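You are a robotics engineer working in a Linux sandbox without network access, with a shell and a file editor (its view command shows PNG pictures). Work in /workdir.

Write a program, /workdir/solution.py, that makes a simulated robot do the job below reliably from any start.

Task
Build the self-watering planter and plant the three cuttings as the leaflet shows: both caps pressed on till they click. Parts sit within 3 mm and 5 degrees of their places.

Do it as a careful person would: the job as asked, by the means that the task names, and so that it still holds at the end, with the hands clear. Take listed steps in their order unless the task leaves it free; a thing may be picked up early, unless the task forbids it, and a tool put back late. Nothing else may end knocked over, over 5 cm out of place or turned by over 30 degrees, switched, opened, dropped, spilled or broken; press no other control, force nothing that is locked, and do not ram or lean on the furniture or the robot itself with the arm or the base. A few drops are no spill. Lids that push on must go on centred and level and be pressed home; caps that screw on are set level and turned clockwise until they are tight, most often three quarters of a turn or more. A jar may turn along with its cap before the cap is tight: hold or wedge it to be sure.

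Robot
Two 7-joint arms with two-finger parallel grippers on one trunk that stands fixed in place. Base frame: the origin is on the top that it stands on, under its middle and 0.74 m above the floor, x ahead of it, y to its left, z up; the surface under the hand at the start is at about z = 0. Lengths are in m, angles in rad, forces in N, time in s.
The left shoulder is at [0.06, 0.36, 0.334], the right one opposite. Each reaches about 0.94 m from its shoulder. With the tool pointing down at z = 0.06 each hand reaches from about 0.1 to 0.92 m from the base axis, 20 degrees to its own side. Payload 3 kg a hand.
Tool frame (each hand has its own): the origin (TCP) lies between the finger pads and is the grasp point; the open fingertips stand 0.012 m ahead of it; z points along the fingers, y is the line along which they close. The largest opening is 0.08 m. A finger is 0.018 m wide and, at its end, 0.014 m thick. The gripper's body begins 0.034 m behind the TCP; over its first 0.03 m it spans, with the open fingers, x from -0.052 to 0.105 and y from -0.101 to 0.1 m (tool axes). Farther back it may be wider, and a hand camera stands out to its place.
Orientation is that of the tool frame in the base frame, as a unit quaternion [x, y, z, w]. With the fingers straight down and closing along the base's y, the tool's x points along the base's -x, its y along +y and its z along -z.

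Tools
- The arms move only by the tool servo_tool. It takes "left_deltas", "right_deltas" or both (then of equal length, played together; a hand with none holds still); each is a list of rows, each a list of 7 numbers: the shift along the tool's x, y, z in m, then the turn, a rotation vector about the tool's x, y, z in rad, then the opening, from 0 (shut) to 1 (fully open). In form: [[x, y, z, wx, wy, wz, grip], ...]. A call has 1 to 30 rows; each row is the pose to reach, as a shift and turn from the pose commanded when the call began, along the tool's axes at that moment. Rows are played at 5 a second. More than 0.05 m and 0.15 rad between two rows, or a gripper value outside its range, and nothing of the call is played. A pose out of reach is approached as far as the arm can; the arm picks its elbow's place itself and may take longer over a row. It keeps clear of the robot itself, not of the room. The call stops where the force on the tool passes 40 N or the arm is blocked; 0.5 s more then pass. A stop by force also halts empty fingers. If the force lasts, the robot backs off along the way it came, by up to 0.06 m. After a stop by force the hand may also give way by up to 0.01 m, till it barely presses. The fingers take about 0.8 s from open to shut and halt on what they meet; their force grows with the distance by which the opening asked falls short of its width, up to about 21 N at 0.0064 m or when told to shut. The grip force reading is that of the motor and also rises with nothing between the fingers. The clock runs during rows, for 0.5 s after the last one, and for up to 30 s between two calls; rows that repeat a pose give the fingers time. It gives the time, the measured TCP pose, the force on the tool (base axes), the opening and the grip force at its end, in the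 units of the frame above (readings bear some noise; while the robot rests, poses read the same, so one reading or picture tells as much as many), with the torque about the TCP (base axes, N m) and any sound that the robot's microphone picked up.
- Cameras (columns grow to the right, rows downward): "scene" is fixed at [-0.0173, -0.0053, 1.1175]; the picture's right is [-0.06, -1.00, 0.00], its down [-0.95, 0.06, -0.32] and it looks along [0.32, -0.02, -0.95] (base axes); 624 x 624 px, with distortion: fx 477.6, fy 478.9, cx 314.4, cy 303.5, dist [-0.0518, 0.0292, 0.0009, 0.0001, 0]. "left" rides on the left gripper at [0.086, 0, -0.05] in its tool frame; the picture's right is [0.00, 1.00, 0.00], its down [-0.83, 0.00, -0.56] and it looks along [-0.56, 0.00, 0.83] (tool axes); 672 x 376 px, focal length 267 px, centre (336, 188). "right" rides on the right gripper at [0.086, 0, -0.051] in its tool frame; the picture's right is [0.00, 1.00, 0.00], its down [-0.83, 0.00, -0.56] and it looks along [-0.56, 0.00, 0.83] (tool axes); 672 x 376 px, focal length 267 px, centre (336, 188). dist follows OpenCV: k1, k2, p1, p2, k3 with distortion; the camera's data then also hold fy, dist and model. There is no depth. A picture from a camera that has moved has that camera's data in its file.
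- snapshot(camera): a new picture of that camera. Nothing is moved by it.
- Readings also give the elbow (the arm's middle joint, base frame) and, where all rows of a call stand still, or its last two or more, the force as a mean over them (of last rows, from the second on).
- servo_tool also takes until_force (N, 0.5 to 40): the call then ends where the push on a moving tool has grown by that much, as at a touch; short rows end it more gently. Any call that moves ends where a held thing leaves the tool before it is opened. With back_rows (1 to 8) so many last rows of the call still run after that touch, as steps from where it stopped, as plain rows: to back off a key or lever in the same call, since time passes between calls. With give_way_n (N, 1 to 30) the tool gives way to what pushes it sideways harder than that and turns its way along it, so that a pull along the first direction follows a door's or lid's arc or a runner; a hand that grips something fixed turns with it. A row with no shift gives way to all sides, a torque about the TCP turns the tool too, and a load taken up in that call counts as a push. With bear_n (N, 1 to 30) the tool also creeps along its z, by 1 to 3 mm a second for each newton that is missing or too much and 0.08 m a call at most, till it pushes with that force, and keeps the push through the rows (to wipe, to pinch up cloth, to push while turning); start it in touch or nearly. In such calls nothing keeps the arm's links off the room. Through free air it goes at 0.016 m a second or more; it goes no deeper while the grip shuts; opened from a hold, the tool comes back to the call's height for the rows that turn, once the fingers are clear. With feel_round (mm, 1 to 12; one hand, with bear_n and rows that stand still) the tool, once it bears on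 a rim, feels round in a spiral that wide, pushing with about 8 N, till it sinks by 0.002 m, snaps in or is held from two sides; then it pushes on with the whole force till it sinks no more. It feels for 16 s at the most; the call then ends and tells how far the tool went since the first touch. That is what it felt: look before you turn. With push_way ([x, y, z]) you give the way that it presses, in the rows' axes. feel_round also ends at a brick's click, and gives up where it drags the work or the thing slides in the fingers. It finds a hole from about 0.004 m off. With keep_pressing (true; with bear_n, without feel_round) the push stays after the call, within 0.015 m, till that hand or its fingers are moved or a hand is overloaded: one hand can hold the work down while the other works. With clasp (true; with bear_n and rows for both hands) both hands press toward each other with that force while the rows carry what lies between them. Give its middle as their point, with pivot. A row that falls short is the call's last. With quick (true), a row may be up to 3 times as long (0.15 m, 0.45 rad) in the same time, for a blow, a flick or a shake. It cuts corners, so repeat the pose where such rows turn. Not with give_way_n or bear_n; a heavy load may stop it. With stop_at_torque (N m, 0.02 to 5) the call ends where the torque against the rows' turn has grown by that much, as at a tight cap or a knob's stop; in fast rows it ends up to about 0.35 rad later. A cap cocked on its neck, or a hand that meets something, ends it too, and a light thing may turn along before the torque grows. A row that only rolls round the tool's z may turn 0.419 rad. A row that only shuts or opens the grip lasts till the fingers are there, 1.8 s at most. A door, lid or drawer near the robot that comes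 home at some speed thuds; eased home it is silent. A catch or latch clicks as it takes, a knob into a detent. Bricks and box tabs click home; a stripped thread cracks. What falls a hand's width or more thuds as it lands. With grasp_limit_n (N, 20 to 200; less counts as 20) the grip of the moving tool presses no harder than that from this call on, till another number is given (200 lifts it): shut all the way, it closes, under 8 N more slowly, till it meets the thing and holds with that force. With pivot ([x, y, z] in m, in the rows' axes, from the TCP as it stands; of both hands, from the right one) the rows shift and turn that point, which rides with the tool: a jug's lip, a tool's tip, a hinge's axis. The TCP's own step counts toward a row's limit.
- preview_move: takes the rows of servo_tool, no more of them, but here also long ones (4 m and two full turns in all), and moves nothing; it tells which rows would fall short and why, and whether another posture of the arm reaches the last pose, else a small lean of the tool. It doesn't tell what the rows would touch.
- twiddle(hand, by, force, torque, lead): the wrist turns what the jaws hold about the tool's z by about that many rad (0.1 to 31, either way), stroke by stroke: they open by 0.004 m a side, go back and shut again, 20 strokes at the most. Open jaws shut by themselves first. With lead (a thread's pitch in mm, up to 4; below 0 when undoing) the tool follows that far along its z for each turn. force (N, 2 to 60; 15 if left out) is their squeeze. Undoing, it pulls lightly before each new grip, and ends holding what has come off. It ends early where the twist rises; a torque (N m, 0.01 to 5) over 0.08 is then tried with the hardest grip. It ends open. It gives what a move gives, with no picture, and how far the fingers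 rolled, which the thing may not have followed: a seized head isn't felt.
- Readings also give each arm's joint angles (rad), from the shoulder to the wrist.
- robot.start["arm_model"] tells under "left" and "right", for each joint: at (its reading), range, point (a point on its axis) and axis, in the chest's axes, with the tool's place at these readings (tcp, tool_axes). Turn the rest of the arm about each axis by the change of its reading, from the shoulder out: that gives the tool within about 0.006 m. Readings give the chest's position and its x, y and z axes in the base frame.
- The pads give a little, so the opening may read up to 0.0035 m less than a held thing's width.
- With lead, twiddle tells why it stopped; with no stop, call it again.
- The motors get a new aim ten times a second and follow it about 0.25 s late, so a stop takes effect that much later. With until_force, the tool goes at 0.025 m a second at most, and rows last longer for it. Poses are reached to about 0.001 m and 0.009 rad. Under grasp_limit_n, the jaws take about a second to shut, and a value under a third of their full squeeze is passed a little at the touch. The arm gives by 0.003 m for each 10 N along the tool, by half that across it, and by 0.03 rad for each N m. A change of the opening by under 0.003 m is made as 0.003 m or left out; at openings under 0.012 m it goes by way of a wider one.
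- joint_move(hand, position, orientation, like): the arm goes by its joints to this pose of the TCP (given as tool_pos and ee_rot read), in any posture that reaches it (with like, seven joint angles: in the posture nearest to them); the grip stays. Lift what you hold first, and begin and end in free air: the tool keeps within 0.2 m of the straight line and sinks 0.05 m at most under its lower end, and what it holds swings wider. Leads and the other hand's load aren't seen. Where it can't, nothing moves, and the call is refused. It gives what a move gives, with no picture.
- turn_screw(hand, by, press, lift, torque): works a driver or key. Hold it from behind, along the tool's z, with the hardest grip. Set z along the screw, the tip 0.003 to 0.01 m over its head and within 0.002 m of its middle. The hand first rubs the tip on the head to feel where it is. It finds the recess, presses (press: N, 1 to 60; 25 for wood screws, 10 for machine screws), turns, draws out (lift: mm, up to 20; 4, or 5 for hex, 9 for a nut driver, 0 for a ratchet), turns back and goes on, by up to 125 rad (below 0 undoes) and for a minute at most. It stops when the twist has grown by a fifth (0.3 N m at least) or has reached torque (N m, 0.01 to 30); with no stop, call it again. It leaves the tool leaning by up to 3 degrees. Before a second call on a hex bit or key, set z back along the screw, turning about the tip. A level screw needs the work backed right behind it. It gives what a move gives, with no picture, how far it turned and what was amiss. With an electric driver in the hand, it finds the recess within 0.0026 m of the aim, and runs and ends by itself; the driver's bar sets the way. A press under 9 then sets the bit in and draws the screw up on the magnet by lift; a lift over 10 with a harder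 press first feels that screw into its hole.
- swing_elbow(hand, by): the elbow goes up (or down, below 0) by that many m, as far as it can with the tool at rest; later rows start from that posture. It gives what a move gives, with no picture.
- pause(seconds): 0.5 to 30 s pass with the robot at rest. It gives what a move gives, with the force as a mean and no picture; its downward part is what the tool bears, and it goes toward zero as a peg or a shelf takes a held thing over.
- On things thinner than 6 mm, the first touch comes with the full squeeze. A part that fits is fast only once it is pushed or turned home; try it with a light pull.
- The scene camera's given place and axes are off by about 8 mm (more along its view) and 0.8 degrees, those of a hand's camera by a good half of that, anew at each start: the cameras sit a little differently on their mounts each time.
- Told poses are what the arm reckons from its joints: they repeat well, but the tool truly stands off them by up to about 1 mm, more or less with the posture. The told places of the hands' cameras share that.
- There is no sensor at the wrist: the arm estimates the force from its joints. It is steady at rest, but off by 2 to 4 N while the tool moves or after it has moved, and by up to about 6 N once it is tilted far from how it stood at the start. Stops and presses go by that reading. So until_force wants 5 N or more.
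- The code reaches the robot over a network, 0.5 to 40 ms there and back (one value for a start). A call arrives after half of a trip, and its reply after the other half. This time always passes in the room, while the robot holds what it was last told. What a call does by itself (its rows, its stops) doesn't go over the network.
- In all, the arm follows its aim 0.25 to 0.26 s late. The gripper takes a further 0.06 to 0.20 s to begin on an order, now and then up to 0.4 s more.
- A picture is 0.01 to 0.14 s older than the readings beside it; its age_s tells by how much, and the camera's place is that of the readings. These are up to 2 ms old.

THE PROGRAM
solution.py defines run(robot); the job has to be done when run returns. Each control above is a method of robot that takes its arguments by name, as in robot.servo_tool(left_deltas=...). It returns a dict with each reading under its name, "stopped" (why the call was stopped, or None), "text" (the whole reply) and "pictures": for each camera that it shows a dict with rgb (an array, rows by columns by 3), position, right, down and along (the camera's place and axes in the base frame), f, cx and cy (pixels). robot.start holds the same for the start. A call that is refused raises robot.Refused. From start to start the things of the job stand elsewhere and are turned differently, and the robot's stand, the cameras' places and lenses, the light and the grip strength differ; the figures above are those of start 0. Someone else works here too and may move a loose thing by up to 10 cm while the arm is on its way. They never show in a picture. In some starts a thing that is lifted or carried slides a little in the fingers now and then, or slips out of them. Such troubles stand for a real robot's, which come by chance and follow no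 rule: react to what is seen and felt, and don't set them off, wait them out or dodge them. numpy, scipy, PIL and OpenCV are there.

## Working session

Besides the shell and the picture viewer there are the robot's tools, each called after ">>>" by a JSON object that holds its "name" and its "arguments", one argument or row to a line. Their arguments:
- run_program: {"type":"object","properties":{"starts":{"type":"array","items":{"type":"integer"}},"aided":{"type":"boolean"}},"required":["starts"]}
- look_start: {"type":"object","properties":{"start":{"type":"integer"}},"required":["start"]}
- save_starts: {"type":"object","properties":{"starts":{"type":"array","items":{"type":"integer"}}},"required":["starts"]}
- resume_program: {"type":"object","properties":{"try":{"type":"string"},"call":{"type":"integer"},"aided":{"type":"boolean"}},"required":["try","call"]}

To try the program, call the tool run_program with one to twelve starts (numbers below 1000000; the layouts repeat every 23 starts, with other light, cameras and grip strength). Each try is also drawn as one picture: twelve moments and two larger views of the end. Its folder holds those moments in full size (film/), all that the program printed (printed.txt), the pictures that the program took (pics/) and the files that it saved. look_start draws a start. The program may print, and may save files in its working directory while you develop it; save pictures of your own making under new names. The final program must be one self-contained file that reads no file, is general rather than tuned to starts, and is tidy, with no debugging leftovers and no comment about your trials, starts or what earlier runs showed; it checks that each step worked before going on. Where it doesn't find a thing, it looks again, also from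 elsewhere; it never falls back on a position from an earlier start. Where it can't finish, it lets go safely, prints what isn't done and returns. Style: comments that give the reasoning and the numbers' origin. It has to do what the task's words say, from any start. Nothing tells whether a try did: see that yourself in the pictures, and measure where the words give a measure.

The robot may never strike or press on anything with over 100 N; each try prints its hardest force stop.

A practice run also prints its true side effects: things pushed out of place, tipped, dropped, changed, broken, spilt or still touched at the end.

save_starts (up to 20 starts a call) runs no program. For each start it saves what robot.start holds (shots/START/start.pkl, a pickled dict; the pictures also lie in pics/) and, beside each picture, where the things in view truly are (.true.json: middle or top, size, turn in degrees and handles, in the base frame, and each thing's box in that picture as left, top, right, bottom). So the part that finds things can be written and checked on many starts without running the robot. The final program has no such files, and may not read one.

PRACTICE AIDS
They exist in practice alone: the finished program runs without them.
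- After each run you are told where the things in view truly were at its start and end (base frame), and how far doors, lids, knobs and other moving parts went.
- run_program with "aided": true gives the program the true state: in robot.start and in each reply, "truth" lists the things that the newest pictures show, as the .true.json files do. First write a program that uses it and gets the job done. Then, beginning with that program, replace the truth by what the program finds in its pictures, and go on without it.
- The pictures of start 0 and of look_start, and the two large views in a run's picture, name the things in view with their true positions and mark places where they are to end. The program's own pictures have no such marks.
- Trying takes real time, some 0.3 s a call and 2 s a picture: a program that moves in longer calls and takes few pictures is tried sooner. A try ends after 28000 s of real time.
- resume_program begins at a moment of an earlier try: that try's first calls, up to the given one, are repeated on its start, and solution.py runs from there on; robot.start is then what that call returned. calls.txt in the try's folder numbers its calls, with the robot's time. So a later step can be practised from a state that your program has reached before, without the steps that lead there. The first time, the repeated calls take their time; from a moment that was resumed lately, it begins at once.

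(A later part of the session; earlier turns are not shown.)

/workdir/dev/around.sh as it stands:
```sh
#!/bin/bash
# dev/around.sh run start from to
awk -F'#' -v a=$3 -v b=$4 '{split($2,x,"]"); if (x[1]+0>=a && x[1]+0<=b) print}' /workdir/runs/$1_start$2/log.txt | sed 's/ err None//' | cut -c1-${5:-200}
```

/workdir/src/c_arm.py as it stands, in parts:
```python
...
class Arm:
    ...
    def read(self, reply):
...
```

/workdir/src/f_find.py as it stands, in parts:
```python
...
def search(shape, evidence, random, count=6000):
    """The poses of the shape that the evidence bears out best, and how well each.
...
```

```bash
cd /workdir; cp -r src bak/src_run037; grep -c "early touch" runs/037_*/log.txt; grep "early touch" runs/037_*/log.txt | cut -c1-160; echo; sed -n '/PLAN gauge cap/,/PLAN cane/p' runs/037_start225/log.txt | grep -v "arrived\|view cost\|posture" | sed 's/ err None//' | cut -c1-170 | head -90
```

```text
runs/037_start223/log.txt:0
runs/037_start224/log.txt:0
runs/037_start225/log.txt:3
runs/037_start226/log.txt:0
runs/037_start227/log.txt:0
runs/037_start228/log.txt:0
runs/037_start229/log.txt:0
runs/037_start239/log.txt:0
runs/037_start225/log.txt:[963s #629]   early touch [-0.5 -0.9 18.3] [-0.9 -2.7  2. ]
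runs/037_start225/log.txt:[988s #639]   early touch [ 0.  -1.7 18.8] [ 0.5 -0.6  2.5]
runs/037_start225/log.txt:[1012s #646]   early touch [ 0.8 -0.7 18.6] [-0.1 -0.9  1.3]

[928s #604] PLAN gauge cap left [308.4 442.6  19. ] g 0 p30y47 p30y176 0.24 True
[938s #610]   measure gauge cap 0.48 75 0.79074746 [-1.3 -3.1 -0.1]
[938s #610]   measure gauge cap 0.48 75 0.78945357 [-0.  -0.2 -0.1]
[940s #612]   measure gauge cap 0.50 111 0.8118997 [-0.  1.  0.]
[940s #612]   measure gauge cap 0.46 186 0.80857164 [-0.1 -0.   0.1]
[944s #615]   measure gauge cap 0.38 346 0.7955317 [ 0.1 -0.1 -0.1]
[946s #616]   width 28.30
[948s #618]   hold 0.50 0.37 95 [-0.1 -0.2 -0.1] [ 0.1 -0.1  0.1]
[948s #618]   hold 3.00 0.61 95 [-3.3 -0.1  1.2] [ 0.1 -3.6  0.6]
[948s #618]   hold 7.00 0.37 135 [ 6.9  0.2 -3.3] [ -1.7 -13.1   3.2]
[958s #624]   hold 0.50 0.60 95 [ 0. -0.  0.] [0.1 0.1 0.1]
[958s #624]   hold 3.00 0.60 95 [0. 0. 0.] [0.2 0.4 0.1]
[958s #624]   hold 7.00 0.40 102 [1.2 0.5 0.2] [-0.1 -2.2  0. ]
[958s #624]   measure gauge tube 0.59 46 0.50122505 [ 0.   0.1 -0. ]
[961s #627]   hold 0.50 0.62 95 [ 0.  0. -0.] [-0.1  0.2 -0. ]
[961s #627]   hold 3.00 0.59 94 [ 0.3  0.1 -0.2] [-0.1  0.5  0.2]
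[961s #627]   hold 7.00 0.45 130 [ 9.2  0.6 -3.4] [-0.6 -8.2  1.5]
[961s #627]   measure gauge tube 0.52 23 1.00 [-0.2 -0.1  0. ]
[963s #629]   early touch [-0.5 -0.9 18.3] [-0.9 -2.7  2. ]
[965s #630]   fed True [-0.4  0.7 18.7] [ 0.  -1.3  1.6]
[982s #631]   felt [-2.6 -0.7 18. ] [-0.9 -0.6  6.2]
[982s #632]   hold 0.50 0.60 96 [-0.2  0.1 -0.4] [-0.2 -0.2 -0.1]
[982s #632]   hold 3.00 0.61 96 [-0.3  0.1 -0.3] [-0.1 -0.3 -0.1]
[982s #632]   hold 7.00 0.17 123 [11.1  0.  -4.5] [-0.8 -2.2  2.1]
[983s #634]   hold 0.50 0.61 96 [-0.1 -0.2  0. ] [ 0.1 -0.2  0.1]
[983s #634]   hold 3.00 0.60 95 [ 0.1  0.  -0.1] [ 0.  -0.1  0.2]
[983s #634]   hold 7.00 0.31 94 [-6.7 -0.5  3.8] [6.9 0.5 4.2]
[983s #634]   measure gauge tube 0.76 38 0.47956905 [-0.3  1.4  0. ]
[986s #637]   hold 0.50 0.65 96 [-0.   0.1  0. ] [-0.2 -0.2 -0.2]
[986s #637]   hold 3.00 0.64 96 [-0.1  0.1  0.1] [-0.1  0.1  0. ]
[986s #637]   hold 7.00 0.48 98 [-2.   0.2  1.2] [-0.2  0.8 -0.2]
[986s #637]   measure gauge tube 0.73 22 1.00 [-0.5 -0.   0. ]
[988s #639]   early touch [ 0.  -1.7 18.8] [ 0.5 -0.6  2.5]
[990s #640]   fed True [ 0.2 -1.3 18.8] [0.1 0.6 0.3]
[1007s #641]   felt [-0.7  1.  18.3] [-0.9 -3.1  8.3]
[1007s #642]   hold 0.50 0.61 96 [-0.  0.  0.] [-0.2 -0.1 -0.1]
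[1007s #642]   hold 3.00 0.56 95 [ 0.7 -0.1 -0.3] [ 0.2  0.5 -0.1]
[1007s #642]   hold 7.00 0.43 98 [-1.9  0.5  1.3] [0.1 0.5 0.5]
[1009s #644]   hold 0.50 0.69 96 [-0.  -0.1  0. ] [-0.1 -0.  -0.1]
[1009s #644]   hold 3.00 0.65 96 [ 0.2 -0.1 -0.1] [ 0.  0. -0.]
[1009s #644]   hold 7.00 0.46 97 [0.5 0.1 0.9] [-0.  -2.1 -0.2]
[1009s #644]   measure gauge tube 0.88 26 0.5668856 [0.4 0.9 0. ]
[1012s #646]   early touch [ 0.8 -0.7 18.6] [-0.1 -0.9  1.3]
[1013s #647]   fed True [ 0.4 -0.4 18.6] [ 0.3 -1.9  1.5]
[1030s #648]   felt [ 0.8  2.3 18.2] [ 1.2 -1.7  8.7]
[1030s #649]   hold 0.50 0.69 96 [-0.  0. -0.] [-0.1 -0.1 -0.1]
[1030s #649]   hold 3.00 0.62 96 [ 0.1 -0.  -0.1] [ 0.1  0.2 -0. ]
[1030s #649]   hold 7.00 0.24 156 [13.5  1.7 -4.9] [ -0.7 -12.5   3.9]
[1032s #650] TROUBLE the gauge cap does not go into its place
[1039s #655]   hold 0.50 0.57 96 [ 0.  -0.1  0. ] [0.2 0.2 0.1]
[1039s #655]   hold 3.00 0.53 95 [ 0.3  0.  -0.1] [0.1 0.7 0.1]
[1039s #655]   hold 7.00 0.10 130 [10.1 -0.2 -3. ] [-0.3  0.4  1. ]
[1041s #658]   hold 0.50 0.58 96 [ 0.  0. -0.] [0.  0.1 0. ]
[1041s #658]   hold 3.00 0.54 95 [ 0.2  0.  -0.1] [-0.1  0.6  0.1]
[1041s #658]   hold 7.00 0.21 99 [-9.8 -0.2  5.7] [0.9 2.3 3.1]
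[1047s #662]   fed True [ 0.2 -0.1 -3.1] [ 0.1 -1.4  1.7]
[1052s #666]   measure gauge cap 0.43 141 0.7691153 [ 2.3  0.4 -0. ]
[1052s #666]   TRUE None None
[1092s #695] inspect gauge tube 5 [ 267. -140.   56.] 1.19/0.29@266,-139,55/0 0.86/0.13@266,-139,56/0 None
[1124s #718] inspect gauge cap 5 [473. 216.  15.] 1.49/0.47@472,215,15/90 1.28/0.47@472,217,15/91 None
[1124s #718] PLAN gauge cap right [472.9 215.7  15. ] g 0 p-30y97 p61y40 1.26 True
[1143s #726]   measure gauge cap 0.95 110 0.86485076 [-1.2 -0.2  0.3]
[1143s #726]   measure gauge cap 0.95 110 0.8650029 [ 0.  -0.   0.3]
[1144s #728]   measure gauge cap 0.87 142 0.9329488 [-0.  -0.1  0.4]
[1144s #728]   measure gauge cap 0.90 252 0.89854556 [ 0.  -0.   0.5]
[1149s #731]   measure gauge cap 0.84 411 0.8947618 [-0.1  0.3  0.3]
[1151s #732]   width 29.00
[1153s #734]   hold 0.50 0.76 100 [0.1 0.2 0.6] [ 0.  -0.4  0.1]
[1153s #734]   hold 3.00 0.80 99 [-0.4  0.1  1.1] [0.1 0.2 0.1]
[1153s #734]   hold 7.00 0.76 99 [-0.6  0.2  1.2] [ 0.9  1.1 -0.5]
[1162s #741]   hold 0.50 0.97 98 [-0.1 -0.1 -0.2] [-0.   0.1 -0. ]
[1162s #741]   measure gauge tube 0.00 0 1.00 [0. 0. 0.]
[1165s #744]   hold 0.50 0.92 100 [0.1 0.1 0. ] [ 0.  -0.1  0. ]
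[1165s #744]   measure gauge tube 0.00 0 1.00 [0. 0. 0.]
[1171s #748]   fed True [0.7 0.5 1. ] [0.5 2.8 2. ]
[1177s #752]   sits gauge cap 0.98 115 0.67839533 [-0.2  0.1  0.3] 0.13
[1177s #752]   TRUE None 0.27
[1188s #759]   measure gauge cap 0.87 99 0.7604858 [ 1.3 -1.1  0.6]
[1194s #761]   pressed 15 [ 2.5 -1.5  0.9] [-0.5 -1.4  3.5] False
[1201s #763] SOUND servo_tool heard: snap stopped in row 22 (left hand): the force on the tool changed by as m
[1201s #763]   pressed 25 [ 1.1 -1.7 -0.1] [-1.3 -1.1  3.3] True
[1203s #765] PLAN cane arch right [ 414.4 -283.5   92.5] g 0 p2y90 p2y90 0.05 True
```

```bash
cd /workdir && grep "PLAN\|TROUBLE\|STOP\|inspect\|find \|felt\|MISSED\|SOUND\|NOWAY" runs/037_start239/log.txt | sed 's/ None$//' | cut -c1-170 | tail -n +20
```

```text
[169s #119] inspect cutting 5 [ 448. -446.   60.] 1.54/0.42@448,-445,60/0
[200s #143] inspect cutting 5 [   1. -565.   60.] 1.60/0.41@1,-564,60/0
[255s #181] inspect gauge cap 7 [282. 337.  15.] 1.78/0.46@281,337,15/90 1.44/0.46@282,336,15/90
[255s #181] PLAN wick left [ 73.7 -90.8  18. ] g 0 p27y-13 p27y-112 1.39 True
[310s #217] PLAN wick right [ 454.9 -543.4   18. ] g 0 p-13y126 p-13y-177 0.60 True
[375s #254] PLAN wick left [ 101.5 -241.8   18. ] g 0 p-29y-116 p-29y-106 7.32 True
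[454s #284]   felt [-0.6  2.7  6.1] [-0.3 -2.3  8. ]
[475s #299] PLAN deck left [265.9 209.3  18. ] g 0 p30y-85 p30y-180 0.25 True
[521s #334] PLAN filler cap right [199.6 337.7  10. ] g 0 p-29y146 p-29y-159 1.66 True
[573s #367] STOP servo_tool stopped in row 3 (right hand): it sank and bears again, or is held from two sides; the commanded pose is now the measured one
[573s #367]   felt [ 0.9 -1.8  0.8] [1.8 1.1 3.7]
[620s #391] SOUND servo_tool heard: snap stops so far: 1, the hardest at 43 N stopped in row 10 (left hand): 
[623s #393] PLAN pot left [428.9  46.2  20. ] g 0 p2y12 p2y-116 0.18 True
[670s #426] PLAN pot left [ 380.  -206.5   20. ] g 0 p11y-20 p11y-71 0.47 True
[716s #458] PLAN pot left [433.8 -52.9  20. ] g 0 p4y-141 p4y-63 0.20 True
[760s #489] PLAN cutting right [   1.4 -564.8   60. ] g 0 p44y-77 p44y168 0.45 [360. 193.   0.]
[808s #506] STOP servo_tool stopped in row 6 (right hand): the held thing left the tool; the commanded pose is now the measured one
[808s #506] TROUBLE a part slipped out of the right hand
[827s #522] find cutting [   1. -564.   60.] False 1.69/0.35@0,-563,60/0
[852s #542] inspect cutting 5 [   1. -564.   60.] 1.59/0.40@1,-563,60/0
[852s #542] PLAN cutting right [   1.  -563.6   60. ] g 0 p50y-120 p50y-44 0.73 [360. 193.   0.]
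[924s #576] PLAN gauge tube right [  96.6 -495.3   47.5] g 1 p49y-82 p49y33 2.77 True
[998s #610]   felt [ 1.4 -0.1 53.5] [ 3.6  2.  10.4]
[1023s #620]   felt [-2.5 -0.3 50.7] [3.3 0.  8.9]
[1048s #630]   felt [ 0.2 -0.3 51.5] [4.6 1.7 9.7]
[1050s #632] TROUBLE the gauge tube does not go into its place
[1112s #678] inspect deck 5 [244. -98.  71.] 1.97/0.49@244,-98,71/0 1.65/0.33@244,-98,71/0
[1137s #696] inspect gauge tube 5 [500. 133.  48.] 2.04/0.66@500,133,47/0 1.85/0.56@500,133,47/0
[1137s #696] PLAN gauge tube left [500.3 133.1  47.5] g 0 p0y-147 p0y-151 0.30 True
[1194s #732] PLAN gauge float right [ 185.7 -489.    57.5] g 0 p53y-76 p53y20 1.55 True
[1260s #767] PLAN gauge cap right [281.5 337.3  15.2] g 0 p2y128 p2y72 2.35 [514.  135.   15.5]
[1323s #799] PLAN gauge cap left [522.6 154.   15.2] g 0 p45y71 p-46y-167 1.10 True
[1388s #831]   felt [ 3.2 -1.9  0.4] [-1.3 -1.3  8.5]
[1416s #844] SOUND servo_tool heard: snap stops so far: 1, the hardest at 43 N
[1420s #847] PLAN cane arch right [ 365.7 -381.7   92.5] g 0 p49y90 p49y90 0.56 True
[1446s #864] STOP joint_move stopped (right hand): the held thing left the tool; the commanded pose is now the measured one
[1446s #864] SOUND joint_move heard: thud stops so far: 1, the hardest at 43 N stopped (right hand): the held 
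[1446s #864] TROUBLE a part slipped out of the right hand
[1448s #865] STOP joint_move stopped (right hand): the held thing left the tool; the commanded pose is now the measured one
[1470s #882] find cane arch None None 
[1614s #979] find cane arch [ 277. -264.   51.] False 1.26/0.22@277,-264,50/97
[1654s #1007] inspect cane arch 5 [ 277. -264.   51.] 1.26/0.21@276,-263,50/97
[1654s #1007] PLAN cane arch right [ 365.2 -508.3   92.5] g 0 p11y-91 p11y90 0.06 True
[1716s #1041] PLAN cane arch left [ 277.  -263.8   50.7] g 1 p-16y74 p-16y-98 11.03 [546.5  87.4  43.7]
[1831s #1102] inspect cane arch 5 [568. 170.   4.] 1.81/0.49@567,170,4/89 0.25/-0.08@561,172,28/95
[1831s #1102] PLAN cane arch left [567.5 170.1   4.4] g 1 p-18y-98 p71y-180 9.50 True
[1881s #1116] STOP servo_tool stopped in row 6 (left hand): the held thing left the tool; the commanded pose is now the measured one
[1881s #1116] TROUBLE a part slipped out of the left hand
[1911s #1139] find cane arch [571. 169.   5.] False 1.66/0.41@571,169,4/90
[1944s #1163] inspect cane arch 5 [572. 169.   4.] 1.77/0.50@571,168,4/89
[1944s #1163] TROUBLE no grip is to be had on the cane arch
[2009s #1189] inspect cane arch 5 [572. 169.   4.] 1.83/0.53@571,168,4/89
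[2009s #1189] PLAN cane arch left [571.9 168.8   4.4] g 1 p23y82 p-67y-179 6.18 True
[2089s #1221] STOP servo_tool stopped in row 3 (left hand): it sank and bears again, or is held from two sides; the commanded pose is now the measured one
[2089s #1221]   felt [ 0.8 -1.1 -0.5] [ 0.  -1.4  2.8]
[2113s #1235] PLAN cutting left [359.6 194.2  60. ] g 0 p37y68 p37y-163 0.47 True
[2168s #1271] PLAN cutting right [ 448.4 -445.5   60. ] g 0 p-5y3 p-5y-176 0.47 True
[2238s #1315] PLAN cutting right [ 322.5 -622.6   60. ] g 0 p2y47 p2y-155 1.52 [360. 193.   0.]
[2300s #1350] PLAN cutting left [357.5 193.9  60. ] g 0 p32y-18 p32y153 0.39 True
```

```bash
cd /workdir && grep "gauge cap" runs/037_start225/log.txt | grep -v "measure" | sed 's/ None$//' | cut -c1-170; cat dev/show.py; grep -n "^TUBE" -A5 src/b_shapes.py
```

```text
[84s #78] find gauge cap [337. 398.  16.] False 1.63/0.39@336,398,16/85 1.30/0.39@338,398,16/94
[288s #205] inspect gauge cap 7 [308. 443.  19.] 0.99/0.37@308,442,19/0 0.99/0.38@308,442,19/0
[928s #604] PLAN gauge cap left [308.4 442.6  19. ] g 0 p30y47 p30y176 0.24 True
[1032s #650] TROUBLE the gauge cap does not go into its place
[1124s #718] inspect gauge cap 5 [473. 216.  15.] 1.49/0.47@472,215,15/90 1.28/0.47@472,217,15/91
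[1124s #718] PLAN gauge cap right [472.9 215.7  15. ] g 0 p-30y97 p61y40 1.26 True
[1177s #752]   sits gauge cap 0.98 115 0.67839533 [-0.2  0.1  0.3] 0.13 err
[1557s #998]   sits gauge cap 0.75 203 0.58584195 [ 0.1 -0.1  0.3] 0.05 err
# ./py dev/show.py run start tagsubstr|#n,n [scale] [x0,y0,x1,y1] : views with the model edges of the map as it was at the NEXT view
from rv import *
r=(int(sys.argv[1]),int(sys.argv[2]));key=sys.argv[3];sc=int(sys.argv[4]) if len(sys.argv)>4 else 2
box=tuple(map(int,sys.argv[5].split(','))) if len(sys.argv)>5 and sys.argv[5]!='-' else None
cols=int(sys.argv[6]) if len(sys.argv)>6 else 3
V,A,T=run_views(r,err=True);ims=[]
for k,v in enumerate(V):
    if (key[0]=='#' and str(v.n) in key[1:].split(',')) or (key[0]!='#' and key in v.tag):
        v.arm.camera_error=v.e['err']
        th=[t for t in v.things if not t.held]
        if v.held:
            nx=V[k+1].e if k+1<len(V) and V[k+1].e['held'] else v.e
            th.append(Thing(v.held.shape,v.tool@nx['hold']))
        im=draw(v,[] if os.environ.get('RAW') else [t for t in th if t.shape not in(LEAFLET,)],sc,box);cv2.putText(im,f'{v.n} {v.tag}',(3,14),0,.5,(0,255,255));ims.append(im)
mont(ims,cols)
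233:TUBE = Shape("gauge tube", "green", [lathed((0, 10), (1, 11), (95, 11)), lathed((82, 14), (86, 14))],
234-             marks=[circle_mark((0, 0, 95), 8, -1)],
235-             grips=[Grip((0, 0, 70), 22, (-20, 1), passing=28), Grip((0, 0, 86), 28, (-2, 3), cost=0.7),
236-                    Grip((0, 0, 35), 22, (-28, 12), cost=1.5)])
237-FLOAT = Shape("gauge float", "red", [
238-    lathed((0, 5), (2, 7), (30, 7), (35, 2.6)), lathed((35, 2.6), (83, 2.6)),
```

```bash
cd /workdir && dev/around.sh 037 239 576 650 150 | grep -v "arrived\|posture\|view cost"; ./py dev/show.py 37 239 '#599,607,629,646' 2 150,60,520,376 2
```

```text
[924s #576] PLAN gauge tube right [  96.6 -495.3   47.5] g 1 p49y-82 p49y33 2.77 True
[952s #587]   measure gauge tube 0.78 99 0.72115034 [-2.5 -0.4  0. ]
[952s #587]   measure gauge tube 0.79 99 0.7211872 [-0.  0.  0.]
[953s #589]   measure gauge tube 0.94 110 0.68800265 [ 0.2 -0.1  0. ]
[953s #589]   measure gauge tube 0.87 209 0.7040748 [-0.   0.   0.1]
[957s #592]   measure gauge tube 0.89 358 0.69860166 [-0.2 -0.1  0.6]
[960s #593]   width 26.60
[962s #595]   hold 0.50 0.97 102 [-0.2 -0.2 -0.7] [-0.1 -0.3 -0. ]
[976s #603]   hold 0.50 0.92 101 [0.1 0.1 0.3] [ 0.1 -0.1  0.1]
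[976s #603]   measure deck 1.00 44 0.75239354 [ 0.5  0.1 -0. ]
[978s #606]   hold 0.50 0.93 101 [-0.1 -0.   0. ] [ 0.  -0.1  0.1]
[978s #606]   measure deck 1.00 44 0.712187 [ 0.1 -0.  -0. ]
[982s #609]   fed True [ 0.7  0.4 57.2] [2.6 0.7 0.5]
[998s #610]   felt [ 1.4 -0.1 53.5] [ 3.6  2.  10.4]
[998s #611]   hold 0.50 0.91 101 [-0.1 -0.1 -1.1] [-0.  -0.4  0. ]
[1000s #613]   hold 0.50 0.89 100 [ 0.3  0.  -0.2] [-0.  -0.1  0. ]
[1000s #613]   measure deck 1.00 45 0.7548741 [-0.1 -0.   0. ]
[1002s #616]   hold 0.50 0.89 101 [ 0.2  0.  -0.1] [-0. -0. -0.]
[1002s #616]   measure deck 1.00 41 0.7280811 [-0.   0.2 -0. ]
[1006s #619]   fed True [-0.7 -0.6 55.2] [3.9 1.2 3.4]
[1023s #620]   felt [-2.5 -0.3 50.7] [3.3 0.  8.9]
[1023s #621]   hold 0.50 0.50 101 [ 0.  -0.2  0.2] [-0.   0.3 -0. ]
[1023s #621]   hold 3.00 0.83 142 [ 4.4 -0.  -4.2] [-0.1  3.1 -0.1]
[1023s #621]   hold 7.00 0.79 145 [ 4.8  0.  -4.4] [-0.1  3.9  0.3]
[1025s #623]   hold 0.50 0.86 142 [ 0.1 -0.  -0.1] [ 0.1 -0.5  0.2]
[1025s #623]   measure deck 1.00 40 0.7534446 [ 0.  -0.2  0. ]
[1028s #626]   hold 0.50 0.88 137 [ 0.  -0.  -0.1] [ 0.1 -0.2  0.2]
[1028s #626]   measure deck 1.00 44 0.7669055 [ 0. -0.  0.]
[1031s #629]   fed True [-0.6  0.4 57. ] [0.8 1.3 2.8]
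[1048s #630]   felt [ 0.2 -0.3 51.5] [4.6 1.7 9.7]
[1048s #631]   hold 0.50 0.55 132 [-0.4 -0.1 -0.7] [-0.  -0.1  0. ]
[1048s #631]   hold 3.00 0.68 137 [ 2.8  0.3 -2.7] [-2.9  4.5 -0.3]
[1048s #631]   hold 7.00 0.72 139 [ 4.   0.2 -3.4] [-5.3  4.4  2.4]
[1050s #632] TROUBLE the gauge tube does not go into its place
[1059s #638]   hold 0.50 0.84 135 [-0.4 -0.5  0. ] [ 1.1 -0.7  1.1]
[1061s #641]   hold 0.50 0.82 136 [-0.3 -0.   0.1] [ 0.2 -0.1  0.1]
[1061s #641]   hold 3.00 0.85 136 [-0.8 -0.1  0.4] [ 0.3 -0.1  0.1]
[1061s #641]   hold 7.00 0.85 135 [-0.8 -0.   0.4] [ 0.6 -0.1 -0.3]
[1066s #645]   fed True [ 0.5  0.4 -0.9] [1.1 0.  1.4]
[1074s #650]   measure gauge tube 0.82 187 0.8037215 [0.  0.9 0.3]
[1074s #650]   TRUE None NoneTraceback (most recent call last):
  File "/workdir/dev/show.py", line 15, in <module>
    mont(ims,cols)
    ~~~~^^^^^^^^^^
  File "/workdir/dev/mont.py", line 3, in mont
    h=max(i.shape[0] for i in ims);w=max(i.shape[1] for i in ims)
ValueError: max() iterable argument is empty
```

```bash
cd /workdir && ./py dev/show.py 37 239 '#595,606,611,626' 2 150,60,520,376 2
```

```text
(1264, 1480, 3)
```

View /tmp/a.png

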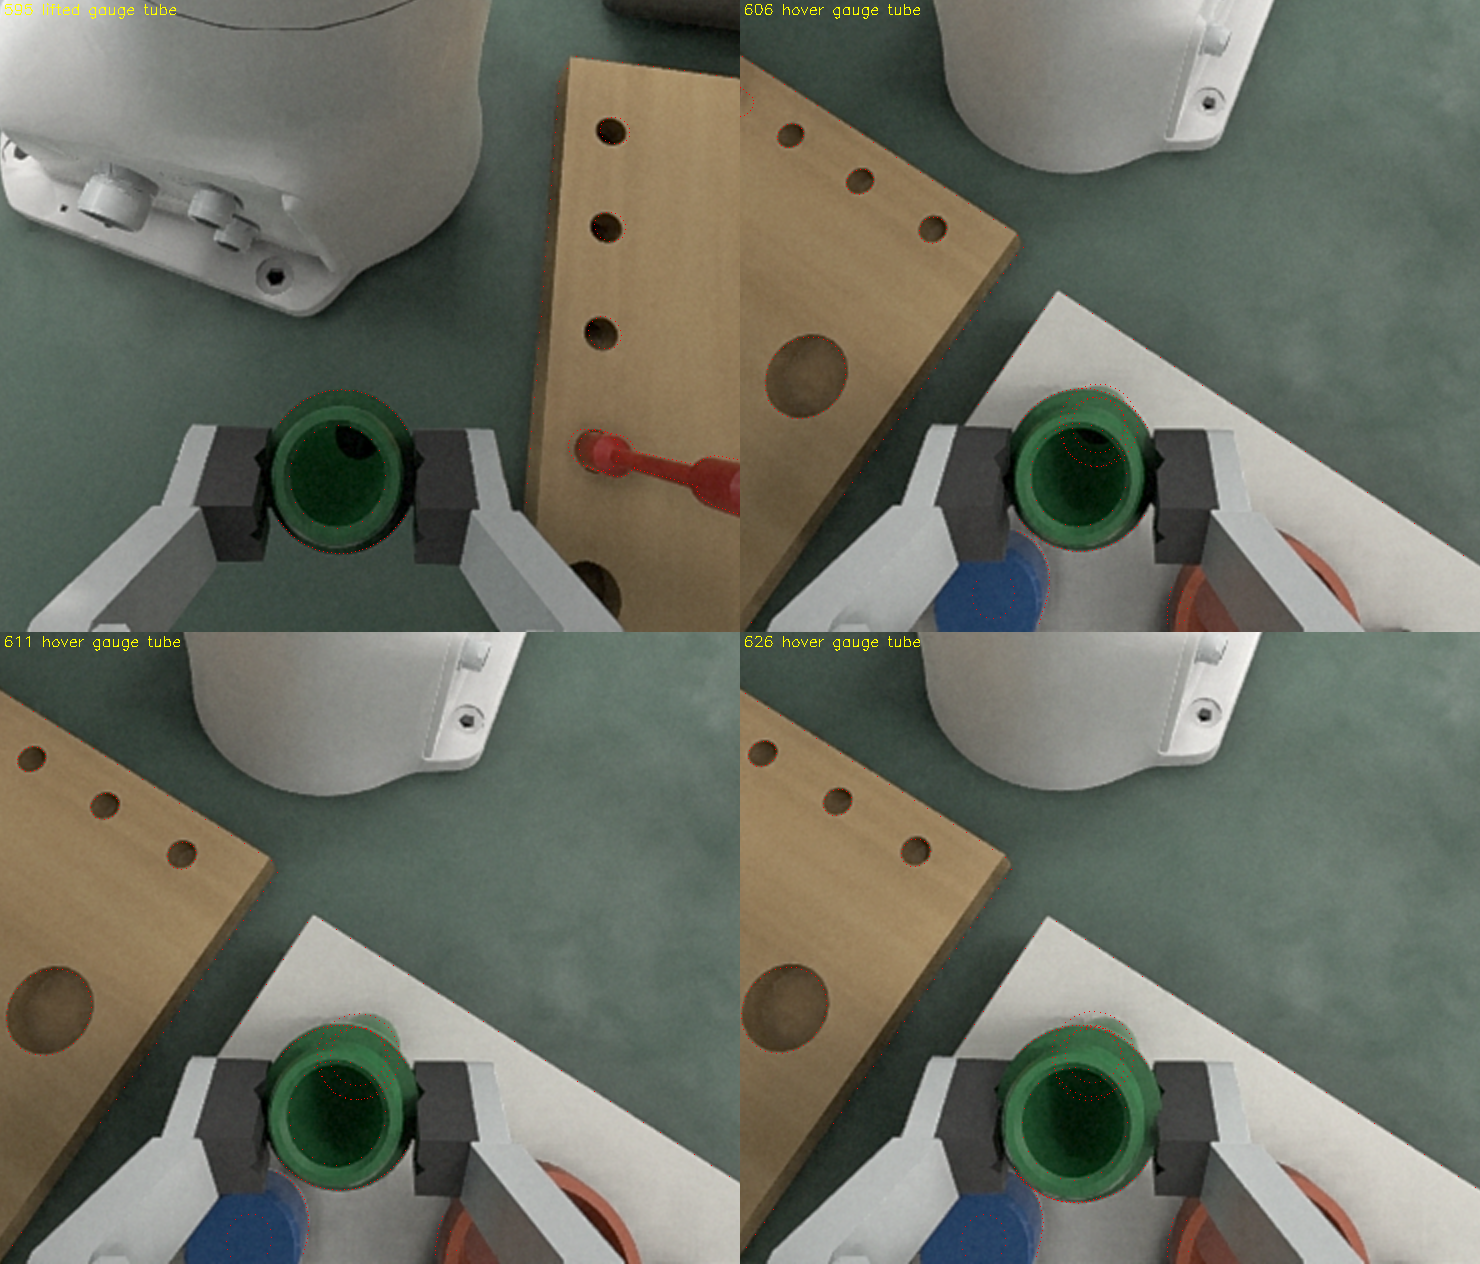

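```bash
cd /workdir && for f in runs/0[23]*_start*/log.txt; do grep -H "PLAN gauge tube.* g [12] " $f | sed 's/log.txt://' | cut -c1-140; done; sed -n '/    def free_spots/,/^class RouteSearch/p' src/d_plan.py | tail -n +12; sed -n '/^class Grip/,/^class Shape/p' src/b_shapes.py
```

```text
runs/021_start15/[894s #564] PLAN gauge tube right [ 131.7 -507.    47.5] g 1 p48y-52 p48y-53 1.76 True
runs/021_start6/[743s #481] PLAN gauge tube right [ 173.4 -410.5   47.5] g 1 p57y-34 p57y-69 2.55 True
runs/021_start9/[1156s #661] PLAN gauge tube right [  95.6 -497.8   47.5] g 1 p50y-82 p50y32 2.69 True
runs/022_start12/[866s #543] PLAN gauge tube left [ 152.7 -248.6   47.5] g 1 p54y52 p54y142 1.96 True
runs/022_start16/[665s #457] PLAN gauge tube left [ 152.6 -228.9   47.5] g 1 p52y63 p52y152 1.49 True
runs/022_start19/[856s #560] PLAN gauge tube right [ 115.3 -485.4   47.5] g 1 p57y-55 p57y137 1.63 True
runs/022_start20/[650s #446] PLAN gauge tube left [  56.1 -160.1   47.5] g 1 p33y32 p33y-58 1.26 True
runs/024_start25/[661s #441] PLAN gauge tube right [98.7 42.1 47.5] g 1 p35y53 p35y92 1.06 True
runs/024_start32/[908s #551] PLAN gauge tube right [  95.8 -496.4   47.5] g 1 p49y-81 p49y34 2.69 True
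runs/024_start38/[689s #455] PLAN gauge tube right [ 128.3 -508.1   47.5] g 1 p46y-50 p46y34 1.90 True
runs/026_start44/[697s #459] PLAN gauge tube left [  91.4 -210.1   47.5] g 1 p40y49 p40y37 1.25 True
runs/026_start61/[719s #465] PLAN gauge tube right [ 129.6 -507.3   47.5] g 1 p47y-53 p47y34 1.86 True
runs/028_start65/[931s #636] PLAN gauge tube right [ 115.7 -485.6   47.5] g 1 p55y-60 p55y135 1.70 True
runs/028_start67/[713s #472] PLAN gauge tube left [  91.9 -210.7   47.5] g 1 p38y44 p38y76 1.19 True
runs/030_start116/[552s #337] PLAN gauge tube right [520.4 -38.3  47.5] g 1 p47y-85 p47y-6 8.31 [178.2 339.5   4. ]
runs/030_start78/[833s #536] PLAN gauge tube right [  94.3 -494.8   47.5] g 1 p50y-82 p50y35 2.90 True
runs/030_start93/[603s #347] PLAN gauge tube right [522.9 -37.7  47.5] g 1 p-30y143 p-30y174 5.59 [180.7 340.5   4. ]
runs/031_start139/[817s #516] PLAN gauge tube right [520.2 -37.9  47.5] g 1 p48y-86 p48y-8 8.25 [177.9 340.4   4. ]
runs/031_start139/[1668s #1035] PLAN gauge tube right [ 564.1 -180.3   15.4] g 1 p49y-73 p-43y129 1.87 True
runs/031_start139/[1731s #1074] PLAN gauge tube right [ 560.9 -179.9   12.7] g 1 p-11y-73 p80y-79 5.36 True
runs/031_start139/[2198s #1297] PLAN gauge tube right [ 486.6 -196.6   15.2] g 1 p-28y120 p64y-85 2.39 True
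runs/032_start3/[1282s #783] PLAN gauge tube left [385.2 195.   12.8] g 1 p49y82 p-39y177 1.86 True
runs/032_start5/[814s #542] PLAN gauge tube left [ 275.2 -381.8   47.5] g 1 p51y87 p51y-30 3.12 [175.4 305.2   4. ]
runs/032_start5/[1107s #699] PLAN gauge tube right [297.9   2.9  78.2] g 1 p37y172 p-51y116 2.98 True
runs/032_start7/[603s #347] PLAN gauge tube left [ 504.8 -217.2   47.5] g 1 p-29y-168 p-29y-131 4.43 [ 154.7 -286.5    4. ]
runs/033_start15/[1200s #759] PLAN gauge tube right [ 132.  -506.6   47.5] g 1 p45y-53 p45y33 1.88 True
runs/033_start16/[926s #619] PLAN gauge tube left [474.  315.9  12.8] g 1 p49y37 p-39y138 1.81 True
runs/033_start9/[1473s #896] PLAN gauge tube right [  95.6 -497.8   47.5] g 1 p49y-81 p49y14 2.37 True
runs/034_start208/[698s #452] PLAN gauge tube right [521.9 -37.9  47.5] g 1 p-29y140 p-29y170 7.39 [179.  340.2   4. ]
runs/034_start208/[854s #542] PLAN gauge tube left [ 573.8 -185.3   47.5] g 1 p54y120 p54y12 13.29 [158.8 382.5   4. ]
runs/034_start208/[1368s #835] PLAN gauge tube right [664.6 -75.6  14.3] g 2 p48y-146 p48y-137 12.36 [ 517.9 -338.8   10.9]
runs/034_start208/[1442s #867] PLAN gauge tube right [ 554.  -307.6   14.3] g 1 p40y42 p-46y120 1.79 True
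runs/035_start216/[783s #496] PLAN gauge tube right [  96.8 -495.4   47.5] g 1 p48y-80 p48y31 2.98 True
runs/035_start219/[821s #517] PLAN gauge tube left [ 153.5 -247.8   47.5] g 1 p44y51 p44y-81 1.27 True
runs/035_start222/[786s #516] PLAN gauge tube right [ 128.7 -507.5   47.5] g 1 p52y-51 p52y-57 1.85 True
runs/037_start226/[783s #521] PLAN gauge tube right [ 116.2 -485.9   47.5] g 1 p55y-59 p55y136 1.78 True
runs/037_start227/[624s #433] PLAN gauge tube left [  57.4 -159.2   47.5] g 1 p33y30 p33y-124 1.18 True
runs/037_start228/[750s #497] PLAN gauge tube left [  93.4 -209.9   47.5] g 1 p42y47 p42y146 1.21 True
runs/037_start239/[924s #576] PLAN gauge tube right [  96.6 -495.3   47.5] g 1 p49y-82 p49y33 2.77 True
        found = []
        while usable.any() and len(found) < 4:
            found.append(spots[usable][merit[usable].argmax()])
            usable &= np.linalg.norm(spots - found[-1], axis=1) > 0.12
        return found

    def stopover(self, thing, place, upright, stops=0):
        """The Transfer that sets the thing down on a free spot, upright or on its side, so that it
        goes on to the place easily; or the first of several that do. Its cost is that of the
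        whole way. None if there is none."""
        for spot in self.free_spots(thing)[:3]:
            onward = self.transfer(thing, place, Place(thing.set_down(spot, upright), turns=0, spot=True))
            if onward:
                stop = Place(onward.pick.goal @ onward.hold, HOVER, thing.shape.turns if upright else 1)
                first = self.first_move(thing, stop, stops)
                if first:
                    first.cost += onward.cost + 1
                    return first
        return None

    def first_move(self, thing, place, stops=2):
        """The first Transfer of the cheapest way to the place with no more than so many stops."""
        best = self.transfer(thing, place)
        if not stops or (best and best.cost < EASY):
            return best
        alone = self.transfer(thing)
        if not alone or (best and best.cost < alone.cost + 2):
            return best
        if not thing.standing:
            best = cheapest([best, self.stopover(thing, place, False)])
        if stops > 1 and thing.shape.stands and (thing.standing or not best or best.cost > 2 * EASY):
            best = cheapest([best, self.stopover(thing, place, True, int(not thing.standing))])
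        return best

    def clearing_move(self, thing):
        """If a loose neighbour makes the thing hard to get at: the Transfer that takes that one
        out of the way. Otherwise None."""
        alone = self.transfer(thing, enough=1)
        limit = alone.cost - 1 if alone else UNFIT
        if limit < 1:
            return None
        near = sorted((other for other in self.things if other is not thing and other.shape.stands
                       and not other.fitted and np.linalg.norm(other.middle - thing.middle) < 0.22),
                      key=lambda other: np.linalg.norm((other.middle - thing.middle)[:2]))
        for gone in [[other] for other in near] + [near] * (len(near) > 1):
            freed = self.transfer(thing, without=gone, enough=1)
            for other in gone if freed and freed.cost < limit else ():
                for spot in self.free_spots(other, [thing.middle]):
                    stop = Place(other.set_down(spot, other.standing), HOVER, 0, spot=True)
                    move = self.transfer(other, stop)
                    if move and move.cost < limit + 1:
                        return move
        return None

    def early_move(self, thing, place, planter, gone):
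        """If the thing will be hard to get at once the parts gone stand in the planter: the Transfer
        that takes it to a free spot now. Otherwise None."""
        later = self.transfer(thing, without=gone, added=planter, enough=EASY - 1)
        if later and later.cost < EASY:
            return None
        now = self.transfer(thing, enough=1)
        if not now or now.cost > (later.cost - 0.5 if later else DOUBTFUL):
            return None
        return self.stopover(thing, place, thing.standing)

    def pushing_move(self, thing):
        """Close to an arm's foot there may be no room for a hand, yet enough for the gauge tube. The
        Transfer that takes the tube to a Push after which the thing can be gripped; or None. Round
        things slide off each other, so a push is no longer than 60 mm."""
        tube, moves = self.all(TUBE)[0], []
        if tube.fitted or tube is thing or not tube.standing:
            return None
        room = self.room([thing, tube])
        for shift in ring(0.06, [0, 0, 0], 12):
            push = Push(thing, shift)
            lane = np.array([moved(thing.pose, share * shift) for share in (0.25, 0.5, 0.75, 1)])
            free = max(*self.load_costs(thing.shape, lane, room, True),
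                       *self.load_costs(TUBE, push.pose[None], room, True)) < UNFIT
            onward = free and self.transfer(thing, start=Place(lane[-1]))
            move = onward and self.transfer(tube, push)
            if move:
                move.cost += onward.cost
                moves.append(move)
        return cheapest(moves)

    def next_move(self, things, place):
        """The next Transfer toward getting one of the things into the place, or None."""
        best = None
        for thing in sorted(things, key=lambda thing: np.linalg.norm(thing.middle - place.pose[:3, 3])):
            best = cheapest([best, self.transfer(thing, place)])
            if best and best.cost < EASY / 2:
                break
        if best and best.cost < EASY:
            return best
        for thing in [best.thing] if best else things:
            move = self.clearing_move(thing) or cheapest([best, self.first_move(thing, place)])
            if not move or move.cost > DOUBTFUL:
                move = cheapest([move, self.pushing_move(thing)])
            if move:
                return move
        return None


class RouteSearch:
class Grip:
    """A place to hold a thing by: a rod of this width through a point (mm). The pads' middles may
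    lie up to leeway (mm, back and forth) along the rod from there. They close across the rod from
    any side or, where it is flat, along closing. On their way they may have to pass a wider spot.
    Second-best grips have a cost."""

    def __init__(self, point, width, leeway, along=UP, closing=None, passing=0, cost=0.0):
        self.point, self.width, self.leeway = np.array(point) * MM, width * MM, np.array(leeway) * MM
        self.openings = max(width, passing) * MM + np.array([0.014, 0.009])     # to take, to let go
        self.flat, self.cost = closing is not None, cost
        across = closing if self.flat else (0, 1, 0)
        self.frame = pose_of(self.point, np.array([np.cross(across, along), across, along]).T)

    def holds(self, side, lean, along, across):
        """The thing's poses in the tool frame, and their costs, for numbers from 0 to 1: from
        which side the pads close, how the fingers lean about that line, and how far off the best
        spot the pads lie. They are 18 mm square, with their middles 2 mm ahead of the TCP."""
        side = 2 * np.pi * (np.floor(2 * side) / 2 if self.flat else side)
        lean, along, across = 2 * np.pi * lean, 2 * along - 1, 2 * across - 1
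        brink = 0.007 * (np.abs(np.cos(lean)) + np.abs(np.sin(lean)))       # 2 mm inside their edge
        shifts = np.c_[brink * across, 0 * across, np.abs(along) * self.leeway[(along > 0).astype(int)]]
        pads = turns_about(2, side) @ moved(turns_about(1, lean), shifts)
        off = 0.6 * along ** 2 + across ** 2
        return inverse(self.frame @ pads @ pose_of([0, 0, -0.002])), self.cost + 0.7 * off + 0.6 * off ** 2


def end_grip(length):
    """A short round thing that lies can be taken by its two ends."""
    return Grip((0, 0, length / 2), length, (-4, 4), along=(1, 0, 0), closing=UP, cost=1)


class Shape:
```

```bash
cd /workdir && ./py - <<'E'
import glob,re
for f in sorted(glob.glob('runs/0[23]*_start*/log.txt')):
    L=open(f).read().split('\n')
    for i,l in enumerate(L):
        if re.search(r'PLAN gauge tube.* g [01] .*True',l):
            j=i+1
            while j<len(L) and 'PLAN' not in L[j]: j+=1
            seg=L[i:j]
            ev=[(m[1][:3],m[2].split()[-1]) for x in seg for m in [re.search(r'(fed|felt) (?:True|False)? ?\[([^\]]*)\]',x)] if m]
            g=re.search(r' g (\d) (\S+) (\S+)',l)
            if g[1]=='1' or len(ev)>1: print(f[5:-8],g[1],g[2],g[3],' '.join(a+':'+b for a,b in ev),[x.split('TROUBLE')[1][:30] for x in seg if 'TROUBLE' in x])
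E
```

```text
021_start15 1 p48y-52 p48y-53 fed:0.6 []
021_start6 1 p57y-34 p57y-69 fed:-0.1 []
021_start9 1 p50y-82 p50y32 fed:0.5 []
022_start10 0 p1y101 p1y-178 fed:58.1 fel:2.9 []
022_start12 1 p54y52 p54y142 fed:0.5 []
022_start16 1 p52y63 p52y152 fed:0.3 []
022_start19 1 p57y-55 p57y137 fed:0.3 []
022_start20 1 p33y32 p33y-58 fed:-0.5 []
024_start25 1 p35y53 p35y92 fed:-0.6 []
024_start32 1 p49y-81 p49y34 fed:0.5 []
024_start38 1 p46y-50 p46y34 fed:0.1 []
026_start44 1 p40y49 p40y37 fed:-1.6 []
026_start61 1 p47y-53 p47y34 fed:0.5 []
028_start62 0 p-18y-164 p-18y-177 fed:5.4 fel:-0.3 []
028_start65 1 p55y-60 p55y135 fed:0.4 []
028_start67 1 p38y44 p38y76 fed:-0.1 []
030_start78 1 p50y-82 p50y35 fed:0.1 []
031_start139 1 p49y-73 p-43y129  [' the fingers did not close on ']
031_start139 1 p-11y-73 p80y-79  [' a part slipped out of the rig', ' no grip is to be had on the g', ' no grip is to be had on the g', ' no grip is to be had on the g', ' no grip is to be had on the g', ' no grip is to be had on the g', ' no grip is to be had on the g']
031_start139 1 p-28y120 p64y-85  [' the fingers did not close on ', ' no grip is to be had on the g', ' no grip is to be had on the g', ' no grip is to be had on the g', ' no grip is to be had on the g', "', trouble); Dev.trouble()  # ", ' dev cap on troubles', "', trouble); Dev.trouble()  # ", "', trouble); Dev.trouble()  # "]
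032_start3 1 p49y82 p-39y177 fed:0. []
032_start5 1 p37y172 p-51y116 fed:-0.5 []
033_start15 1 p45y-53 p45y33 fed:0.6 []
033_start16 1 p49y37 p-39y138 fed:-0.1 []
033_start9 1 p49y-81 p49y14  [' a part slipped out of the rig']
034_start208 1 p40y42 p-46y120 fed:-0.7 []
035_start216 1 p48y-80 p48y31 fed:57.2 fel:53.7 fed:55.2 fel:52.1 fed:56.1 fel:52.7 fed:1. [' the gauge tube does not go in']
035_start219 1 p44y51 p44y-81 fed:56.5 fel:-0.2 []
035_start221 0 p-1y-52 p-1y135 fed:6.6 fel:0.4 []
035_start222 1 p52y-51 p52y-57 fed:0.3 []
037_start226 1 p55y-59 p55y136 fed:-0.1 []
037_start227 1 p33y30 p33y-124 fed:53.9 fel:50.3 fed:-2.7 []
037_start228 1 p42y47 p42y146 fed:-0.4 []
037_start239 1 p49y-82 p49y33 fed:57.2 fel:53.5 fed:55.2 fel:50.7 fed:57. fel:51.5 fed:-0.9 [' the gauge tube does not go in']
```

```bash
cd /workdir && grep "PLAN\|TROUBLE\|STOP\|inspect\|find \|felt\|MISSED\|SOUND\|NOWAY" runs/037_start229/log.txt | sed 's/ None$//' | cut -c1-170 | sed -n '12,45p'; grep -h "inspect" runs/03[457]*/log.txt | ./py -c "
import sys,re
import numpy as np
r=[]
for l in sys.stdin:
    m=re.search(r'inspect ([a-z ]+) (\d) \[.*?\] ([\d.]+)/',l)
    if m: r.append((float(m[3]),l.strip()[:130]))
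r.sort();print(len(r));[print(x[1]) for x in r[:12]]"
```

```text
[78s #72] find cutting [146.  -9.  60.] False 1.76/0.43@146,-9,60/0 1.68/0.42@592,-84,60/0
[78s #72] find cutting [592. -84.  60.] False 1.68/0.42@592,-84,60/0 1.58/0.32@198,-269,60/0
[78s #72] find cutting [ 198. -269.   60.] False 1.58/0.32@198,-269,60/0
[78s #72] find wick [411.  87.  18.] True 2.34/0.73@410,86,18/0 2.29/0.73@410,86,18/179
[78s #72] find wick [330. -10.   9.] False 2.01/0.57@330,-9,8/80 2.01/0.57@330,-9,9/101
[78s #72] find wick [331. -76.  25.] False 1.26/0.28@330,-75,25/28 1.21/0.16@329,-69,23/0
[78s #72] find gauge cap [314. 724.  19.] False 1.46/0.43@313,724,19/0 1.46/0.37@314,724,18/103
[144s #98] inspect cutting 5 [147.  -9.  61.] 1.69/0.45@146,-8,61/0
[178s #124] inspect cutting 5 [593. -84.  60.] 1.78/0.44@593,-83,60/0
[213s #153] inspect cutting 5 [ 200. -269.   60.] 1.73/0.42@199,-269,60/0
[246s #178] inspect wick 5 [330. -11.   6.] 1.73/0.54@330,-10,6/89 1.68/0.54@330,-10,6/90
[284s #206] inspect wick 5 [331. -70.  23.] 1.57/0.34@331,-70,22/179 1.55/0.34@331,-70,23/0
[317s #230] inspect gauge cap 5 [318. 725.  15.] 2.02/0.43@317,725,15/89 1.49/0.43@317,723,15/89
[317s #230] PLAN wick right [410.9  86.8  18. ] g 0 p3y167 p3y106 0.17 True
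[374s #265] PLAN wick right [330.3 -10.6   6.2] g 0 p10y-80 p10y100 8.56 [ 566.9 -198.3    6. ]
[454s #300] PLAN wick right [ 569.3 -216.6    6.2] g 0 p47y-80 p-42y178 3.20 True
[529s #337] TROUBLE no grip is to be had on the wick
[589s #366] inspect wick 5 [330. -70.  23.] 1.11/0.22@329,-70,23/0 1.08/0.22@330,-70,23/178
[589s #366] PLAN wick right [329.7 -70.4  23. ] g 0 p7y120 p7y169 0.24 True
[639s #401] PLAN deck left [365.7 511.1  18. ] g 0 p22y89 p22y0 0.13 True
[693s #438] PLAN filler cap left [373.1 684.   10. ] g 0 p9y102 p9y-45 0.06 True
[748s #475] SOUND servo_tool heard: snap stopped in row 16 (left hand): the force on the tool changed by as m
[750s #477] PLAN pot left [446.7 270.7  20. ] g 0 p29y-21 p29y-0 1.38 True
[796s #507] PLAN pot left [463.1 173.5  20. ] g 0 p24y-144 p24y-63 1.10 True
[838s #537] PLAN pot left [459.7 357.9  20. ] g 0 p11y-16 p11y-69 0.48 True
[846s #543]   MISSED pot [460.1 357.6  20. ]
[846s #543] TROUBLE something is not where it was
[869s #561] find pot [427. 281.  20.] True 1.94/0.52@426,280,20/0 1.59/0.52@426,280,32/173
[869s #561] PLAN pot left [427.  280.9  20. ] g 0 p17y-8 p17y-52 0.53 True
[913s #591] PLAN gauge tube left [  68.4 -111.5   47.5] g 0 p22y-21 p22y-143 1.61 True
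[972s #625] PLAN gauge float left [ 236.6 -210.    57.5] g 0 p0y-104 p0y-100 0.23 True
[1024s #656] PLAN gauge cap left [317.5 725.1  15.2] g 0 p-24y-75 p66y-86 1.06 True
[1104s #703] SOUND servo_tool heard: snap stopped in row 22 (right hand): the force on the tool changed by as 
[1107s #705] PLAN cane arch left [ 416.8 -101.8   92.5] g 0 p41y90 p41y-90 0.42 True
123
[288s #205] inspect gauge cap 7 [308. 443.  19.] 0.99/0.37@308,442,19/0 0.99/0.38@308,442,19/0 None
[589s #366] inspect wick 5 [330. -70.  23.] 1.11/0.22@329,-70,23/0 1.08/0.22@330,-70,23/178 None
[1092s #695] inspect gauge tube 5 [ 267. -140.   56.] 1.19/0.29@266,-139,55/0 0.86/0.13@266,-139,56/0 None
[1712s #1035] inspect gauge cap 7 [483. 261.  15.] 1.20/0.44@483,260,15/89 1.11/0.44@484,260,15/89 None
[196s #142] inspect cutting 5 [ 319. -146.   66.] 1.20/0.29@319,-145,66/0 None
[1654s #1007] inspect cane arch 5 [ 277. -264.   51.] 1.26/0.21@276,-263,50/97 None
[1252s #764] inspect gauge cap 7 [572. 222.  15.] 1.28/0.42@572,222,15/89 1.26/0.42@573,221,15/89 None
[1502s #925] inspect gauge cap 7 [568. 215.  15.] 1.29/0.42@567,215,15/90 1.19/0.42@569,214,15/90 None
[1139s #703] inspect gauge tube 5 [665. -76.  14.] 1.30/0.21@664,-75,14/85 0.62/0.21@664,-76,16/94 None
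[230s #161] inspect cutting 5 [ 319. -345.   65.] 1.30/0.26@319,-345,65/0 None
[1910s #1138] inspect gauge cap 7 [480. 260.  15.] 1.37/0.43@480,259,15/89 1.29/0.43@481,258,15/88 None
[144s #98] inspect cutting 5 [ 320. -159.   65.] 1.42/0.34@319,-158,65/0 None
```

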